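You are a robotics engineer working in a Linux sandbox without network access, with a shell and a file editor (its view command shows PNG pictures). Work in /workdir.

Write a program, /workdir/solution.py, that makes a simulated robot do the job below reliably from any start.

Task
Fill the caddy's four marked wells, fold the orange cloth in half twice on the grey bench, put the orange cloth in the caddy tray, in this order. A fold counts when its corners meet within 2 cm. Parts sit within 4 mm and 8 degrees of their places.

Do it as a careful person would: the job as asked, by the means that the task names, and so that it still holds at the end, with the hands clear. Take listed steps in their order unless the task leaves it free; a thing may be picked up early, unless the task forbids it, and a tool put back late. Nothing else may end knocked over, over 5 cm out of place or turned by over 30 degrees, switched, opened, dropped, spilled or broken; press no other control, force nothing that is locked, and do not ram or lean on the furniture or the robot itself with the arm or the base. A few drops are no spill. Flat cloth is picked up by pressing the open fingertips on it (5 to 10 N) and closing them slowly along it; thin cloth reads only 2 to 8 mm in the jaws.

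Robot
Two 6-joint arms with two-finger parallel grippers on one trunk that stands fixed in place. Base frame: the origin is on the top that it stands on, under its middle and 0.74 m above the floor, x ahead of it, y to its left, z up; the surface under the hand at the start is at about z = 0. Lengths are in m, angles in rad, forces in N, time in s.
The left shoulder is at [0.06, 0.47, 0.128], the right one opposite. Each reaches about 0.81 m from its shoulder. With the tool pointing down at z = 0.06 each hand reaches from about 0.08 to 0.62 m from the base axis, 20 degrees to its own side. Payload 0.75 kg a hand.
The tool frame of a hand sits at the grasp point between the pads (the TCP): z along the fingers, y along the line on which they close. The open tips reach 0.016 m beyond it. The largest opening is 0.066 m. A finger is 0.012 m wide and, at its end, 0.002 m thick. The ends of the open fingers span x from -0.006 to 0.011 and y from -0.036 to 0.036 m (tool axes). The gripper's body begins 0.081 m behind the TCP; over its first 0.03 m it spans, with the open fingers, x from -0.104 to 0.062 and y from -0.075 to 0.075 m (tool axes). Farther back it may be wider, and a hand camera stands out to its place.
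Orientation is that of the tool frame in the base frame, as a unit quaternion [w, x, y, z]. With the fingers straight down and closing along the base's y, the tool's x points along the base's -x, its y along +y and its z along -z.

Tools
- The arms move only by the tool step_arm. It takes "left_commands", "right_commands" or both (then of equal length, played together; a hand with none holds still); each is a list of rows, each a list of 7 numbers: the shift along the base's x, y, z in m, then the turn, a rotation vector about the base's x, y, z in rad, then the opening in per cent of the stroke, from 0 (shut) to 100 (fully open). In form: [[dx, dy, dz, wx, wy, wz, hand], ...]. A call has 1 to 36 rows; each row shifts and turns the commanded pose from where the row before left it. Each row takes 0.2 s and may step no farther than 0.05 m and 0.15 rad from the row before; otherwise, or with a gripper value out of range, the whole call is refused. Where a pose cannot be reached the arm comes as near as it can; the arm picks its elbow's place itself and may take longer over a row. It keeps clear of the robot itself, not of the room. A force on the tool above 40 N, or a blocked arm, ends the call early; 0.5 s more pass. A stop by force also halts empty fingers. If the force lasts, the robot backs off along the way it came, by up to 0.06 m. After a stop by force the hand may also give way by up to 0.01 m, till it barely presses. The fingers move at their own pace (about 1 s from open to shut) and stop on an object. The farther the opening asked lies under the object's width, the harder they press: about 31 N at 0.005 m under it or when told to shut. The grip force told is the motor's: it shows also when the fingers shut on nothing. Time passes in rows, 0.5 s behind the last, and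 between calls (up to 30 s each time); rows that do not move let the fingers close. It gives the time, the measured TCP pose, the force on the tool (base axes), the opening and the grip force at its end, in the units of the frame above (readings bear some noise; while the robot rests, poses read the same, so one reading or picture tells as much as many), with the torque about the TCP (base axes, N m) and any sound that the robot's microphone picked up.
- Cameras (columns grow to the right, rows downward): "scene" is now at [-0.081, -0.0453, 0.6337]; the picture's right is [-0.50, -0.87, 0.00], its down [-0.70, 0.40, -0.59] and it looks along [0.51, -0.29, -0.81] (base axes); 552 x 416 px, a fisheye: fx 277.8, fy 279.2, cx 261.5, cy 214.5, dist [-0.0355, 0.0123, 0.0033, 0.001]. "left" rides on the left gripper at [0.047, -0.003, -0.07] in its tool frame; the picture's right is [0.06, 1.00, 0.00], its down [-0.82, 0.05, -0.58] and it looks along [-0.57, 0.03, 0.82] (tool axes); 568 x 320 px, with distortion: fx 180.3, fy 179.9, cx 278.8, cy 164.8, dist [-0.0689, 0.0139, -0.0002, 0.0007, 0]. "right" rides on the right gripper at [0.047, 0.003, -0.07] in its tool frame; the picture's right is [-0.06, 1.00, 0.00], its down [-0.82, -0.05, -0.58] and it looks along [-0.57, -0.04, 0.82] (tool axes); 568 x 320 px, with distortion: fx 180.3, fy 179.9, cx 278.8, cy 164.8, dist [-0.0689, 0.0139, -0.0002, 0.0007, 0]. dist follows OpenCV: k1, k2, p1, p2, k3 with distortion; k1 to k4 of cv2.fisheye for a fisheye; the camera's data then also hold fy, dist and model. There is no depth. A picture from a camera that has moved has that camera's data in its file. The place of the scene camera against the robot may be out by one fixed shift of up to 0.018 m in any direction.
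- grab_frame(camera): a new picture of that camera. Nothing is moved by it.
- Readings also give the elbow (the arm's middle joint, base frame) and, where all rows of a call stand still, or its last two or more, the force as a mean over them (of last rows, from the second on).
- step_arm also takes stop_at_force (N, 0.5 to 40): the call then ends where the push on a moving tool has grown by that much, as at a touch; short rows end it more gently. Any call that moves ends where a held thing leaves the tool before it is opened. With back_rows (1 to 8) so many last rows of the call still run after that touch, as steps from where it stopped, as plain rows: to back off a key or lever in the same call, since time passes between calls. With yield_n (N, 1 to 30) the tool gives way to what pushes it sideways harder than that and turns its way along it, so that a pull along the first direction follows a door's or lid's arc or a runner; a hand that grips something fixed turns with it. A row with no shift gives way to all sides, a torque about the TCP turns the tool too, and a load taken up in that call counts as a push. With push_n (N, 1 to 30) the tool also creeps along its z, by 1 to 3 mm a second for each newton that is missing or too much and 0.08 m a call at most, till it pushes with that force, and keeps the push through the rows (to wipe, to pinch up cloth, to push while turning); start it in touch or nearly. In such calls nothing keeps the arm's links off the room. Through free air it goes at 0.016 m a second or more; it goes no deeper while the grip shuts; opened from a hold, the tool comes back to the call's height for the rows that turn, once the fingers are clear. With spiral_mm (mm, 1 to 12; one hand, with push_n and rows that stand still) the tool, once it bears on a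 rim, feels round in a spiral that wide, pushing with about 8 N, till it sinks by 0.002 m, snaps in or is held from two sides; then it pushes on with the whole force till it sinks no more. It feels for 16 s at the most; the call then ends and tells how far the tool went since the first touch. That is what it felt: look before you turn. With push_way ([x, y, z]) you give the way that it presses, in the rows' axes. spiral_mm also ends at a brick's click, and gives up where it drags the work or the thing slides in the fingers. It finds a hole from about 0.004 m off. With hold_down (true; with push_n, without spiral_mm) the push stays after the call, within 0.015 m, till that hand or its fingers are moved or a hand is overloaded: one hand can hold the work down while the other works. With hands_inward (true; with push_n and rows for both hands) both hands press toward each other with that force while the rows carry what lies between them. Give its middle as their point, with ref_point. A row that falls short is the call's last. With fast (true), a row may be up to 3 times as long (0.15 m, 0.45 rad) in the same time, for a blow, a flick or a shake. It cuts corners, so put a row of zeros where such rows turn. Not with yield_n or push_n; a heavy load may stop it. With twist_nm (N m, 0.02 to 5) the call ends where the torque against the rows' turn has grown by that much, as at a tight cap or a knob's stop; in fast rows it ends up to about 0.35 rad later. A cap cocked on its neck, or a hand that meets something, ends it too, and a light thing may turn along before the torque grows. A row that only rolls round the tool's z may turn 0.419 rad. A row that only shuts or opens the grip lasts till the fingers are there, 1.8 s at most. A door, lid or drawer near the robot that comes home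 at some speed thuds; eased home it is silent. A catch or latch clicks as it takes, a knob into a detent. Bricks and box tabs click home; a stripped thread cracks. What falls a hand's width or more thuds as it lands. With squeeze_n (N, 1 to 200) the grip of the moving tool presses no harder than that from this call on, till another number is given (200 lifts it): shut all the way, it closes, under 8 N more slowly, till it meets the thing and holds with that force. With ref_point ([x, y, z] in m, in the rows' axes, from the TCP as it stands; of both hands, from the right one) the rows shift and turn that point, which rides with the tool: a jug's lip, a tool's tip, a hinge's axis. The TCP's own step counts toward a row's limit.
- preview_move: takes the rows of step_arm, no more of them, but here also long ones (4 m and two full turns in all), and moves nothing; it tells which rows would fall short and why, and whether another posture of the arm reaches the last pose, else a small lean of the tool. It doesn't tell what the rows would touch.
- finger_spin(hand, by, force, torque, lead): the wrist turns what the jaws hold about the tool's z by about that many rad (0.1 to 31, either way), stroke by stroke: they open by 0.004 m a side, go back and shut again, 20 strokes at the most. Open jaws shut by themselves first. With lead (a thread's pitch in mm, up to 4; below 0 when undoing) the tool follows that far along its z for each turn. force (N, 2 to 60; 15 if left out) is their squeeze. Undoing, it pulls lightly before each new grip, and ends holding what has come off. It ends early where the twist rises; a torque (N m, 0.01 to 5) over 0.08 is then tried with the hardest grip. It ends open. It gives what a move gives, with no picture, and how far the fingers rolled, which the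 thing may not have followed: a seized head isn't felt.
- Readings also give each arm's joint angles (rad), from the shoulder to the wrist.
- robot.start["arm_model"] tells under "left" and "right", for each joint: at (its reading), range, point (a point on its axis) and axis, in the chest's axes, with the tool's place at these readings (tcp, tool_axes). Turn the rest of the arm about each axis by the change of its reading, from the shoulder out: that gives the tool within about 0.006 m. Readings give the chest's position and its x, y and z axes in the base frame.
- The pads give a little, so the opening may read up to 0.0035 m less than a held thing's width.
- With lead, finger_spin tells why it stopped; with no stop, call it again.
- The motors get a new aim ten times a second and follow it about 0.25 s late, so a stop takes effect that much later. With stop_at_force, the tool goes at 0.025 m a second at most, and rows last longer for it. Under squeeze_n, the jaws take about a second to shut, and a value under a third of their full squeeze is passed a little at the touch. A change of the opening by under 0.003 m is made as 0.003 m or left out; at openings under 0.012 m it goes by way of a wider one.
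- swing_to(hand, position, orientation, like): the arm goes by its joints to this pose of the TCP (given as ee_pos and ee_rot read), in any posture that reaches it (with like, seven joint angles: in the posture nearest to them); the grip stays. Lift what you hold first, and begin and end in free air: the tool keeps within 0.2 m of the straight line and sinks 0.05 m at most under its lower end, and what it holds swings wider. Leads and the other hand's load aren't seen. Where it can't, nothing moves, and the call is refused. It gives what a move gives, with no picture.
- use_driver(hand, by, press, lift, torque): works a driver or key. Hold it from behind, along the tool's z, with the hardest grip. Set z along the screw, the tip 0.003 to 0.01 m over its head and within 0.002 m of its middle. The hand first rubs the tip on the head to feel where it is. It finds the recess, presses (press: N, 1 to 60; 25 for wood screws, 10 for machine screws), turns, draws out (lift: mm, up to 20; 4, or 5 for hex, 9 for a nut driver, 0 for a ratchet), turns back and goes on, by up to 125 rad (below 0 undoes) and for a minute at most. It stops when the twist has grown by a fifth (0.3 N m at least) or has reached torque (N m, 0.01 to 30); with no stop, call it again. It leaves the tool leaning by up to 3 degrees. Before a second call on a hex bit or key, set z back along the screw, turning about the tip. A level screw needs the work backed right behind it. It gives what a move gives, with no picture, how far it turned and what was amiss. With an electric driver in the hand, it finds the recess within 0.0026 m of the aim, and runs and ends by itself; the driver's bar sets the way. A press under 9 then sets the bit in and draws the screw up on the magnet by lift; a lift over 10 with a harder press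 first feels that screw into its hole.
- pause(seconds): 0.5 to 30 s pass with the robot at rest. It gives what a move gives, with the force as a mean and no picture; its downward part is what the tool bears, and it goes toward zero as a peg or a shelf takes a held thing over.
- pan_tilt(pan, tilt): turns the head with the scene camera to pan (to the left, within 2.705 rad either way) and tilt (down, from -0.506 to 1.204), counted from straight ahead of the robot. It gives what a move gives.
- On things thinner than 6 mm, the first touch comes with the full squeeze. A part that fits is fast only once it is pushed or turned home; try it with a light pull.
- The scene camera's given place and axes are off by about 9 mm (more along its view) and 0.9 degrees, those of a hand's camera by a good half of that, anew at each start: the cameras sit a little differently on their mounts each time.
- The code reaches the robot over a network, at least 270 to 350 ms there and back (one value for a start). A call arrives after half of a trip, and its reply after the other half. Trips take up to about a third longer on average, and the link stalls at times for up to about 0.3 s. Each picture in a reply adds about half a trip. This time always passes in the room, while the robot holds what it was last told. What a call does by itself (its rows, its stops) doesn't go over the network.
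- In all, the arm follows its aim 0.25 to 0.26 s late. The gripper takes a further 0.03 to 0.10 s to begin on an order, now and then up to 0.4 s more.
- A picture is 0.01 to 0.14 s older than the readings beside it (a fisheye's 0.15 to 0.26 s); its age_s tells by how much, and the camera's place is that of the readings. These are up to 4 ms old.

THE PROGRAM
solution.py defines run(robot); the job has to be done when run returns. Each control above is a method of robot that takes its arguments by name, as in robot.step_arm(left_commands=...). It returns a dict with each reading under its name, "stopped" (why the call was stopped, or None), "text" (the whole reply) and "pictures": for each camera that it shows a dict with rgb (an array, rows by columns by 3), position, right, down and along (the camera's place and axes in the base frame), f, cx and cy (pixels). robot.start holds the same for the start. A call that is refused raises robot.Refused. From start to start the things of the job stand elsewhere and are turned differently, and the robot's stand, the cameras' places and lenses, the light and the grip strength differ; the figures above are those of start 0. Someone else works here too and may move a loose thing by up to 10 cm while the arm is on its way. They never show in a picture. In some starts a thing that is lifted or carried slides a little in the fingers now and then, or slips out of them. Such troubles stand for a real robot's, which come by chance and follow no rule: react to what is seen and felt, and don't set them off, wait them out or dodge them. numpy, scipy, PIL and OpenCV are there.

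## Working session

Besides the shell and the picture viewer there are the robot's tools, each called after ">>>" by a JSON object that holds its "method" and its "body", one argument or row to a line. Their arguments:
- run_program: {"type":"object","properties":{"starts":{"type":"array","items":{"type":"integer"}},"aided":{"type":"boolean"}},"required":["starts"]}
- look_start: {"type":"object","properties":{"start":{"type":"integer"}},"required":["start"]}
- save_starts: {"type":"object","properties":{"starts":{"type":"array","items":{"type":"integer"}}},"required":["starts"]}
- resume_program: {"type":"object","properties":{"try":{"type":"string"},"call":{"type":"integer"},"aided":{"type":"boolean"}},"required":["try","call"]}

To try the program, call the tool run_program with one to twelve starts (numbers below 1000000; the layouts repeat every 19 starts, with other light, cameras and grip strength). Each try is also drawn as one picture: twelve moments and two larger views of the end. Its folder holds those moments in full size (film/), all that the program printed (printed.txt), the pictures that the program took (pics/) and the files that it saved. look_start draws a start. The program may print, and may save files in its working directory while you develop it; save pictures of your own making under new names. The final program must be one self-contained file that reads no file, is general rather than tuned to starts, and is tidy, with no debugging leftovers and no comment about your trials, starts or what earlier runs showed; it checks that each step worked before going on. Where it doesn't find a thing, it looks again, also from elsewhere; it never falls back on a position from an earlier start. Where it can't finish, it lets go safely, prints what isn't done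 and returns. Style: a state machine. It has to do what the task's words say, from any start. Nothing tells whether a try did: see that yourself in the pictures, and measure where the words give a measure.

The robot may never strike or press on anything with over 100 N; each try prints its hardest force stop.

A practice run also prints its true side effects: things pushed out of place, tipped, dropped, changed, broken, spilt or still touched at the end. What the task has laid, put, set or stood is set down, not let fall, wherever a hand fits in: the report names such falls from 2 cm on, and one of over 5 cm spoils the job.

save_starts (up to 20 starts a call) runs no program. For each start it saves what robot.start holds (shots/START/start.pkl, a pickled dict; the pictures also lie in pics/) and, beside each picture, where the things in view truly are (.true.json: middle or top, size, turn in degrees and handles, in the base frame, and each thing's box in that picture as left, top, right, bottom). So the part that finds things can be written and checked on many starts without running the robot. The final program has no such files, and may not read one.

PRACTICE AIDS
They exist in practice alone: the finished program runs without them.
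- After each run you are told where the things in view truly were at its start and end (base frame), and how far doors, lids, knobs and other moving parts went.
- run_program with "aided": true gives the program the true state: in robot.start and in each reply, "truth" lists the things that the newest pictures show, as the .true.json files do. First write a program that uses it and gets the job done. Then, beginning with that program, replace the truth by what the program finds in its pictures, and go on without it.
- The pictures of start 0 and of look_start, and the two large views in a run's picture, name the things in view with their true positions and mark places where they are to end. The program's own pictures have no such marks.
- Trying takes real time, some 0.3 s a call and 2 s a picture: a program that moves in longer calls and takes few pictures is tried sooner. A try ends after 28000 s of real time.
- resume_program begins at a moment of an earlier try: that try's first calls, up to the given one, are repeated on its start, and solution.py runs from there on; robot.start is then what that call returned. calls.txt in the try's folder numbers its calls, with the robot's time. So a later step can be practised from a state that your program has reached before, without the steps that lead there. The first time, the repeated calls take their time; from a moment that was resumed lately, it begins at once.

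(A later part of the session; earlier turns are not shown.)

```bash
cd /workdir; cat dev/p8_job.py dev/p4_parts.py
```

```text
# ---------------------------------------------------------------- the job

PARK = {"left": (np.array([0.22, 0.5, 0.25]), tool_axes(0.0)), "right": (np.array([0.25, -0.47, 0.25]), tool_axes(0.0))}
LOOKOUTS = (("right", (0.28, -0.2, 0.3)), ("left", (0.28, 0.15, 0.3)), ("right", (0.45, -0.2, 0.26)),
            ("left", (0.45, 0.15, 0.26)))
SLIDES = [(slid, turned) for turned in (0.0, 0.2, -0.2, 0.45, -0.45)        # how a part may have moved in the fingers
          for slid in (0.0, 0.007, 0.014, 0.021, 0.028, 0.035, 0.042, -0.007)]
PART_TRIES = 12


class Wells:
    """A state machine: each state does one step, checks it and returns the state that follows."""

    def __init__(self, robot):
        self.arms = Arms(robot)
        self.caddy = None
        self.caddy_seen = None          # the caddy as the scene camera has it
        self.caddy_error = None         # the caddy as the right hand has it, in the axes of caddy_seen
        self.parts = {}                 # where each part was last seen
        self.seated = set()
        self.misses = []                # (part, place) where a closer look did not find it
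        self.tries = Counter()
        self.move = None                # the move under way
        self.held = None                # pose of the held part in tool axes
        self.clutter = np.zeros((0, 4))

    # ------------------------------------------------------------ shared steps

    def obstacles(self, but=None):
        rows = [POLE, self.clutter] + [footprint(part, pose) for part, pose in self.parts.items() if part is not but]
        if self.caddy is not None:
            corners = self.caddy.outline(margin=-0.004)
            for a, b in zip(corners, np.roll(corners, 1, axis=0)):
                rows += [[[*spot[:2], 0.004, Caddy.TOP]] for spot in np.linspace(a, b, 12)]
        return np.vstack(rows)

    def travel(self, hand, goal, load=None, but=None, step=0.045):
        """Takes a hand, with the points of its load (tool axes), to a pose over whatever stands between."""
        points = hand_points(self.arms.opening[hand])
        points = points if load is None else np.vstack([points, load])
        self.arms.move({hand: route(hand, self.arms.pose[hand], goal, points, self.obstacles(but))}, step)

    def park(self):
        arms, paths = self.arms, {}
        for hand in HANDS:
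            tcp, axes = arms.pose[hand]
            if np.linalg.norm(tcp - PARK[hand][0]) > 0.04:
                start = (level(tcp, max(tcp[2], 0.2)), axes)
                poses = route(hand, start, PARK[hand], hand_points(STROKE), self.obstacles())
                paths[hand] = [start] + poses + poses[-1:] * (4 - len(poses))
        if paths:
            arms.move(paths, 0.048)

    def overview(self):
        """Parks the hands and takes a scene picture, in which the caddy is found anew."""
        self.park()
        for pan in (0.0, -0.45, 0.45):
            self.arms.head(pan, 1.0)
            view = self.arms.look("scene")
            if self.seated:
                middle, yaws, spread = self.caddy.origin, self.caddy.yaw + np.arange(-0.6, 0.61, 0.15), 0.16
            else:
                middle, yaws, spread = np.array([0.38, -0.1, 0.0]), np.arange(0, 6.28, 0.17), 0.33
            score, caddy = Caddy.search(view, middle, yaws, spread)
            log("overview caddy", score)  #D
            if score > 0.3:
                self.caddy_seen = Caddy.search(view, caddy.origin, caddy.yaw + np.arange(-0.15, 0.16, 0.02), 0.02)[1]
                self.place_caddy(self.caddy_seen)
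                return view
        raise Setback("the caddy is not in sight")

    def place_caddy(self, caddy):
        self.caddy = caddy
        self.parts.update({part: caddy.seat(part) for part in self.seated})

    def map_clutter(self, view, but_cloth=False):
        """Notes where the bench is not bare, leaving out the caddy and the parts."""
        plan = Plan((0.36, 0.0), 0.62, 0.004)
        known = np.any([view.mask("teal", 0.5)] + [part.cover(view, pose, 0.008) for part, pose in self.parts.items()], 0)
        if but_cloth:
            cloth = cv2.morphologyEx(np.uint8(view.mask("orange")), cv2.MORPH_OPEN, np.ones((4, 4), np.uint8))
            known |= cv2.dilate(cloth, np.ones((9, 9), np.uint8)) > 0
        busy = plan.lay(view, ((view.sat > 0.14) | (view.val < 0.55)) & ~known) > 0.5
        busy &= plan.fill(self.caddy.outline(margin=0.03)) == 0
        busy &= (plan.points[..., 0] > 0.08) & (plan.points[..., 0] < WALL_X - 0.03)
        spots, counts = np.unique(np.round(plan.points[busy][:, :2] / 0.02), axis=0, return_counts=True)
        spots = 0.02 * spots[counts > 2]
        soft = view.holds(view.mask("orange"), view.project(np.c_[spots, np.zeros(len(spots))]))
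        self.clutter = np.c_[spots, np.full(len(spots), 0.01), np.where(soft, 0.03, 0.042)]

    # ------------------------------------------------------------ filling the wells

    def locate(self, view, part):
        """Looks for a part anywhere in a picture but in its well, standing or lying; gives the fit and its pose."""
        def doubt(spot):
            failed = sum(other is part and np.linalg.norm(level(spot - place)) < 0.08 for other, place in self.misses)
            return 0.15 * failed + (0.3 if abs(spot[1]) > 0.42 else 0) + (1 if abs(spot[1]) > 0.7 else 0)

        free = view.free
        view.free = free & ~np.any([other.cover(view, self.caddy.seat(other), 0.006) for other in self.seated] + [~free], 0)
        score, pose = part.search(view, doubt)
        if score < 0.6 or self.tries[part]:
            fallen = part.search(view, doubt, lying=True)
            log("lying", fallen)  #D
            score, pose = max((score, pose), (fallen[0] - 0.05, fallen[1]), key=first)
        view.free = free
        log("locate", part.name, score, pose)  #D
        return score, pose

    def in_well(self, view, part):
        """How well the picture fits the part standing in its well."""
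        free, view.free = view.free, view.free & ~view.mask("teal", 0.5)
        score, _ = part.slide(view, self.caddy.seat(part), 0.007, 0.001)
        view.free = free
        log("in_well", part.name, score)  #D
        return score

    def survey(self):
        """Finds the caddy and the parts. One that was seated may be hidden; it counts unless it is seen elsewhere."""
        view = self.overview()
        self.parts = {}
        for part in PARTS:
            inside = self.in_well(view, part)
            score, pose = self.locate(view, part) if inside < 0.4 else (0.0, None)
            if score > (0.65 if part in self.seated else 0.35) and (
                    inside < 0.15 or np.linalg.norm(pose.foot - self.caddy.seat(part).foot) > 0.02):
                self.seated.discard(part)
                self.parts[part] = pose
            elif inside > 0.15:
                self.seated.add(part)
        self.place_caddy(self.caddy)
        self.map_clutter(view)
        if len(self.seated) == len(PARTS):
            return self.survey_cloth
        return self.choose_part if len(self.parts) == len(PARTS) else self.search_bench

    def search_bench(self):
        """Looks through the hand cameras for the parts that the scene camera does not show."""
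        for hand, point in LOOKOUTS:
            missing = [part for part in PARTS if part not in self.parts]
            if missing:
                self.arms.opening[hand] = STROKE
                self.travel(hand, (np.array(point), tool_axes(outward(hand, np.array(point)), 0.1)))
                view = self.arms.look(hand)
                for part in missing:
                    score, pose = self.locate(view, part)
                    if score > 0.3:
                        self.parts[part] = pose
                self.park()
        return self.choose_part

    def plan_for(self, part):
        """Straight into the well if that is comfortable, else first to a better place or back onto its foot."""
        pose, obstacles = self.parts[part], self.obstacles(part)
        if pose.axis[2] < 0.7:
            spots = free_spots(obstacles, self.caddy, level(pose.foot), 4)
            move = plan_move(part, pose, [Pose(spot, UP) for spot in spots], HANDS, (0.95, 1.05, 1.15), obstacles)
            turned = [Pose(spot + part.radius * UP - part.grip * axis, axis) for spot in spots[:2] for axis in ring(10)]
            if not np.isfinite(move.cost):
                turned = [goal for goal in turned if any(
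                    best_grasp(hand, part, goal, 1.0, obstacles)[0] < 5 for hand in HANDS)]
                move = plan_move(part, pose, turned, HANDS, (1.57, 1.3, 1.85, 1.05, 2.1), obstacles)
            return move
        move = plan_move(part, pose, [self.caddy.seat(part)], ["right"], (0.2, 0.1, 0.0, 0.3, 0.4, 0.5, 0.6), obstacles)
        if move.cost > 6:
            spots = free_spots(obstacles, self.caddy, np.array([0.25, -0.1, 0.0]), 3)
            goals = [Pose(spot, UP) for spot in spots if np.linalg.norm(spot - pose.foot) > 0.06]
            relay = plan_move(part, pose, goals, HANDS, (0.2, 0.0, 0.4, 0.6, 0.8), obstacles)
            move = min(move, relay._replace(cost=relay.cost + 6 + 3 * self.tries[part]), key=first)
        return move

    def choose_part(self):
        """Takes the far wells first, so that the hand camera has the empty ones under it."""
        waiting = [part for part in self.parts if part not in self.seated and self.tries[part] < PART_TRIES]
        for part in sorted(waiting, key=lambda part: -np.linalg.norm(self.caddy.seat(part).foot - SHOULDER["right"])):
            self.move = self.plan_for(part)
            log("plan", part.name, self.move.cost, self.move.hand, self.move.goal)  #D
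            if np.isfinite(self.move.cost):
                self.tries[part] += 1
                return self.approach_part
        return None

    def see_part(self, view, part, tracking):
        """Finds a loose part in a hand camera's picture, where it was last seen or near there."""
        def upright(pose):
            return np.r_[pose.axis[:2] / 0.05, pose.foot[2] / 0.012]

        def fallen(pose):
            return np.r_[pose.axis[2] / 0.1, (pose.foot[2] - part.radius) / 0.012]

        last = self.parts[part]
        best = part.fit(view, last, upright if last.axis[2] > 0.7 else fallen) if tracking else (0.0, None)
        for lying in (False, True):
            if best[0] < 0.5:
                score, pose = part.search(view, lambda spot: int(np.linalg.norm(level(spot - last.foot)) > 0.18), lying)
                if score > 0.35:
                    best = max(best, part.fit(view, pose, fallen if lying else upright), key=first)
        log("see_part", part.name, best)  #D
        if best[1]: draw(view, part.edges(view, best[1])[1])  #D
        return best[1] if best[0] > 0.4 else None

    def approach_part(self):
        """Looks at the part from above and from close by, and plans anew if it is not as it was planned for."""
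        _, part, hand, axes, _, _ = self.move
        arms = self.arms
        if np.linalg.norm(arms.pose[other_hand(hand)][0] - PARK[other_hand(hand)][0]) > 0.04:
            self.park()
        arms.opening[hand] = STROKE
        for close in (False, True):
            last = self.parts[part]
            tcp = grasp_at(part, last, axes)
            if close:
                arms.move({hand: [(level(tcp, arms.pose[hand][0][2]), axes), (tcp + 0.04 * UP, axes)]}, 0.025, 1.0)
            else:
                self.travel(hand, (tcp + 0.095 * axes[:, 2] / axes[2, 2], axes))
            pose = self.see_part(arms.look(hand), part, close)
            if pose is None:
                self.misses.append((part, last.foot))
                return self.survey
            self.parts[part] = pose
            moved = np.linalg.norm(level(pose.foot - last.foot))
            if moved > (0.015 if close else 0.05) or pose.axis @ last.axis < 0.97:
                arms.shift({hand: 0.06 * close * UP})
                return self.choose_part
        return self.grip_part

    def grip_part(self):
        _, part, hand, axes, _, _ = self.move
        arms, pose = self.arms, self.parts[part]
        if pose.axis[2] < 0.7:
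            axes = turn(np.cross(axes[:, 1], unit(axes[:, 1] - pose.axis * (axes[:, 1] @ pose.axis)))) @ axes
        tcp = grasp_at(part, pose, axes)
        arms.opening[hand] = min(STROKE, part.width + 0.02)
        arms.move({hand: [(level(tcp, arms.pose[hand][0][2]), axes), (tcp, axes)]}, 0.015, 1.0)
        arms.settle({hand: tcp}, np.zeros(3), np.array([0.002, 0.002, 0.003]))
        tcp, axes = arms.pose[hand]
        self.held = Pose((pose.foot - tcp) @ axes * [1, 0, 1], unit(pose.axis @ axes * [1, 0, 1]))
        arms.grip({hand: part.width + 0.004})
        arms.grip({hand: 0.0})
        self.check_grip()
        return self.carry_part

    def check_grip(self):
        if self.arms.gap(self.move.hand) < 0.008:
            raise Setback(f"the {self.move.part.name} is not in the fingers")

    def see_held(self, view):
        """Measures how the part sits in the fingers, where it may have slid or turned; gives its pose."""
        self.check_grip()
        part, (tcp, axes) = self.move.part, self.arms.pose[self.move.hand]
        last = Pose(tcp + axes @ self.held.foot, axes @ self.held.axis)
        up = (tcp - last.foot) @ last.axis
        free, view.free = view.free, view.free & ~self.caddy.mouth(view, part)
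        best = (part.agreement(view, last) + 0.06, last)
        for slid, turned in SLIDES:
            if best[0] < 0.4 or slid == turned == 0:
                axis = turn(turned * axes[:, 1]) @ last.axis
                guess = Pose(last.foot + up * last.axis - (up + slid) * axis, axis)

                def prior(pose):
                    off = pose.foot - guess.foot + (up + slid) * (pose.axis - axis)
                    return np.r_[off @ axes / [0.004, 0.0015, 0.008], (pose.axis - axis) @ axes / [0.06, 0.04, 0.06]]

                share, pose = part.fit(view, guess, prior)
                best = max(best, (share - 2 * abs(slid) - 0.2 * abs(turned), pose), key=first)
        pose = best[1] if best[0] > 0.25 else last
        log("see_held", round(best[0], 2), (1000 * self.held.foot).round(1), "->", (1000 * (pose.foot - tcp) @ axes).round(1), np.degrees(pose.axis @ axes).round(1))  #D
        draw(view, part.edges(view, pose)[1])  #D
        self.held = Pose((pose.foot - tcp) @ axes, pose.axis @ axes)
        view.free = free & ~part.cover(view, pose)
        return pose

    def holding_at(self, foot, axis, axes):
        """The tool pose near these axes that puts the held part's foot and axis there."""
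        axes = turn(np.cross(axes @ self.held.axis, axis)) @ axes
        return foot - axes @ self.held.foot, axes

    def load(self):
        """Points round both ends of the held part (tool axes)."""
        part, (foot, axis) = self.move.part, self.held
        return np.vstack([end + part.radius * ring(8) @ frame(axis).T for end in (foot, foot + part.height * axis)])

    def carry_part(self):
        """Lifts the part, finds the caddy through the hand's camera and takes the part over its well."""
        _, part, hand, _, axes, goal = self.move
        arms = self.arms
        arms.shift({hand: 0.05 * UP}, 0.015)
        self.see_held(arms.look(hand))
        if np.linalg.norm(goal.foot - self.caddy.seat(part).foot) > 0.001:
            return self.stand_part
        seen, error = self.caddy_seen, self.caddy_error
        if error:
            self.place_caddy(Caddy(seen.at(error.origin), seen.axes @ error.axes))
        lean = lean_of(self.holding_at(goal.foot, UP, axes)[1])
        if not error or self.tries[part] > 1:
            self.place_caddy(self.look_for_caddy(0.15, 0.04)[1][-1])
        self.see_caddy(*self.look_for_caddy(0.08, -0.01), 0.01)
        seat = self.caddy.seat(part)
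        if np.linalg.norm(seat.foot - goal.foot) > 0.05:
            cost, axes = best_grasp(hand, part, seat, lean, self.obstacles(part))
            if not np.isfinite(cost):
                raise Setback("the well is out of reach")
        self.travel(hand, self.holding_at(seat.foot + 0.05 * seat.axis, seat.axis, axes), self.load(), part, 0.02)
        return self.align_part

    def look_for_caddy(self, height, back):
        """Takes the held part that high over its well and that far short of it; gives a picture and guesses."""
        _, part, hand, _, axes, _ = self.move
        tcp, axes = self.holding_at(self.caddy.seat(part).foot + height * UP, UP, axes)
        axes = turn(max(lean_of(axes) - 0.22, 0.0) * axes[:, 1]) @ axes
        tcp = tcp + back * unit(level(axes[:, 0])) 
        while np.linalg.norm(tcp - WRIST_TO_TCP * axes[:, 2] - SHOULDER[hand]) > 0.58:
            tcp = tcp - 0.01 * way(outward(hand, tcp))
        self.travel(hand, (tcp, axes), self.load(), part, 0.03)
        view = self.arms.look(hand)
        self.see_held(view)
        score, found = Caddy.search(view, self.caddy.origin, self.caddy.yaw + np.arange(-0.6, 0.61, 0.05), 0.13)
        log("caddy search", score, found and found.origin - self.caddy.origin)  #D
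        return view, [self.caddy] + [found] * (score > 0.04)

    def see_caddy(self, view, guesses, leeway):
        """Fits the caddy in a hand camera's picture, leaving out what the parts in its wells cover."""
        def fit(guess):
            view.free = ~np.any([~free] + [part.cover(view, guess.seat(part), 0.002) for part in self.seated], 0)
            return guess.fit(view, self.move.part.well, leeway)

        free = view.free
        count, caddy = max(map(fit, guesses), key=first)
        if count < 45 and leeway > 0.003:
            shifted = [Caddy(guess.origin + shift, guess.axes) for guess in guesses
                       for shift in np.vstack([0.007 * ring(6), 0.015 * ring(10)])]
            count, caddy = max((count + 3, caddy), *map(fit, shifted), key=first)
        log("see_caddy", count, caddy.at(Caddy.WELLS[self.move.part.well]), np.degrees(caddy.axes[:2, 2]).round(1))  #D
        draw(view, view.project(caddy.at(caddy.edges(caddy.local(view.origin))[0])))  #D
        draw(view, caddy.match(view, 2)[1], colour=(0, 0, 255))  #D
        if count < 20 and leeway > 0.003:
            raise Setback("the wells cannot be made out")
        if count >= 10:
            self.place_caddy(caddy)

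    def see_offset(self, leeway):
        """From one picture of both: the held part's foot and axis against the mouth of its well (caddy axes)."""
        view = self.arms.look(self.move.hand)
        pose = self.see_held(view)
        self.see_caddy(view, [self.caddy], leeway)
        miss, axis = self.caddy.local(pose.foot) - Caddy.WELLS[self.move.part.well], pose.axis @ self.caddy.axes
        log("OFFSET", (1000 * miss).round(1), np.degrees(axis[:2]).round(1))  #D
        return miss, np.linalg.norm(axis[:2])

    def align_part(self):
        """Brings the foot just over the well, upright."""
        part, hand, arms = self.move.part, self.move.hand, self.arms
        for look in range(6):
            miss, lean = self.see_offset(0.002 if look else 0.006)
            if look and np.linalg.norm(miss[:2]) < 0.0008 + 0.0002 * look and 0.001 < miss[2] < 0.009 and lean < 0.06:
                break
            mouth, up = self.caddy.at(Caddy.WELLS[part.well]), self.caddy.axes[:, 2]
            if lean > 0.03 or np.linalg.norm(miss[:2]) > 0.008:
                arms.move({hand: [self.holding_at(mouth + 0.018 * up, up, arms.pose[hand][1])]}, 0.015, 1.0)
            arms.settle({hand: mouth + 0.005 * up}, self.held.foot, np.array([0.0006, 0.0006, 0.002]), run_up=True)
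        return self.seat_part

    def seat_part(self):
        """Lowers the part into the well, every other time feeling for it, and lets go only when it is seen to be in."""
        part, hand, arms = self.move.part, self.move.hand, self.arms
        if self.tries[part] % 2:
            arms.shift({hand: -0.016 * UP}, 0.003)
        else:
            arms.press({hand: [0.0] * 3}, 6, spiral_mm=5)
            log("SPIRAL", arms.reply["text"][:300])  #D
        miss, _ = self.see_offset(0.002)
        if miss[2] > -0.004 or np.linalg.norm(miss[:2]) > 0.005:
            arms.shift({hand: 0.04 * UP}, 0.01)
            self.tries[part] += 1
            if self.tries[part] >= PART_TRIES:
                raise Setback(f"the {part.name} does not go into its well")
            return self.align_part
        arms.shift({hand: -(Caddy.TOP - Caddy.FLOOR + miss[2] + 0.001) * UP}, 0.004)
        self.seated.add(part)
        self.parts[part] = self.caddy.seat(part)
        self.caddy_error = Caddy(self.caddy_seen.local(self.caddy.origin), self.caddy_seen.axes.T @ self.caddy.axes)
        return self.release_part

    def stand_part(self):
        """Sets the held part down on the bench."""
        _, part, hand, _, axes, goal = self.move
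        self.travel(hand, self.holding_at(goal.foot + 0.035 * UP, goal.axis, axes), self.load(), part, 0.03)
        self.see_held(self.arms.look(hand))
        self.arms.move({hand: [self.holding_at(goal.foot + 0.012 * UP, goal.axis, axes)]}, 0.01, 1.0)
        self.arms.touch([hand], 3)
        self.parts[part] = goal
        return self.release_part

    def release_part(self):
        hand, arms = self.move.hand, self.arms
        self.held = None
        arms.grip({hand: self.move.part.width + 0.014}, 3)
        arms.shift({hand: 0.09 * UP}, 0.02)
        return self.survey

    # ------------------------------------------------------------ setbacks

    def recover(self):
        """Puts back a part that is still held, frees the hands and starts from a new look."""
        arms = self.arms
        if self.held is not None:
            arms.grip({self.move.hand: 0.0})
        if self.held is not None and arms.gap(self.move.hand) > 0.008:
            if self.move.goal is self.parts[self.move.part]:
                return self.lower_part
            self.move = self.move._replace(place=self.move.pick, goal=self.parts[self.move.part])
            arms.shift({self.move.hand: 0.04 * UP}, 0.02)
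            self.see_held(arms.look(self.move.hand))
            return self.stand_part
        self.held = None
        arms.grip({hand: max(arms.gap(hand), 0.045) for hand in HANDS})
        return self.survey

    def lower_part(self):
        """The last resort for a held part: straight down until it rests."""
        self.held = None
        self.arms.touch([self.move.hand], 3)
        return self.release_part

# ---------------------------------------------------------------- planning a part's move

Move = namedtuple("Move", "cost part hand pick place goal")
PAD = np.array([0.003, 0.0, 0.0])           # middle of the pads, tool axes


def grasp_at(part, pose, axes):
    """The TCP that has the pads on a part; on a lying one the tips stay off the bench."""
    tcp = pose.foot + part.grip * pose.axis - axes @ PAD
    return tcp + UP * max(0.0, 0.021 - tcp[2])


def grasp_cost(hand, part, pose, axes, obstacles):
    """Lower for more room round the hand and a more natural posture; infinite where it cannot be done."""
    tcp = grasp_at(part, pose, axes)
    if not (reachable(hand, tcp, axes) and reachable(hand, tcp + 0.1 * UP, axes)):
        return np.inf
    points = tcp + hand_points(part.width + 0.02) @ axes.T
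    room = min(clearance(points, obstacles), 0.01 + points[:, 2].min())
    if room < 0.003:
        return np.inf
    strain = 0 if reachable(hand, tcp, axes, 0.555) else 0.5
    return max(0.0, 0.025 - room) ** 2 / 1e-4 + 0.4 * spin_of(hand, (tcp, axes)) ** 2 + strain


def best_grasp(hand, part, pose, lean, obstacles):
    """The cheapest tool axes that hold the part as they would hold a standing one with that lean."""
    if pose.axis[2] > 0.7:
        options = [tool_axes(outward(hand, pose.foot) + spin, lean) for spin in np.arange(-2.4, 2.5, 0.2)]
    else:
        options = [tool_axes(bearing(pose.axis), lean - np.pi / 2)]
    near = obstacles[np.linalg.norm(obstacles[:, :2] - pose.foot[:2], axis=1) < 0.22 + obstacles[:, 2]]
    near = np.vstack([near, POLE])
    return min(((grasp_cost(hand, part, pose, axes, near), axes) for axes in options), key=first)


def plan_move(part, pose, goals, hands, leans, obstacles):
    """The cheapest way to take a part from its pose to one of the goals."""
    best = Move(np.inf, part, None, None, None, None)
    for hand in hands:
        for lean in leans:
            cost, pick = best_grasp(hand, part, pose, lean, obstacles)
            cost += 3 * (lean - leans[0]) ** 2
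            for goal in goals:
                if cost < best.cost:
                    more, place = best_grasp(hand, part, goal, lean, obstacles)
                    if cost + more < best.cost:
                        best = Move(cost + more, part, hand, pick, place, goal)
    return best


def footprint(part, pose):
    """The part as obstacles."""
    spots = pose.foot + pose.axis * np.linspace(0, part.height, 5)[:, None]
    return np.c_[spots[:, :2], np.full(5, part.radius), spots[:, 2] + part.radius * (1 - pose.axis[2])]


def free_spots(obstacles, caddy, wish, count):
    """Places on the bare bench with room round them, near the place wished for and apart from one another."""
    spots = np.array([[x, y, 0.0] for x in np.arange(0.16, 0.6, 0.02) for y in np.arange(-0.34, 0.36, 0.02)])
    spots = spots[(np.abs(caddy.local(spots)[:, :2]) > [Caddy.HALF_X, Caddy.HALF_Y]).any(1)]
    room = (np.linalg.norm(spots[:, None, :2] - obstacles[:, :2], axis=2) - obstacles[:, 2]).min(1)
    chosen = []
    for index in np.argsort(np.linalg.norm(spots - wish, axis=1) - 6 * np.minimum(room, 0.07)):
        if room[index] > 0.03 and all(np.linalg.norm(spots[index] - spot) > 0.06 for spot in chosen):
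            chosen.append(spots[index])
    return chosen[:count]
```

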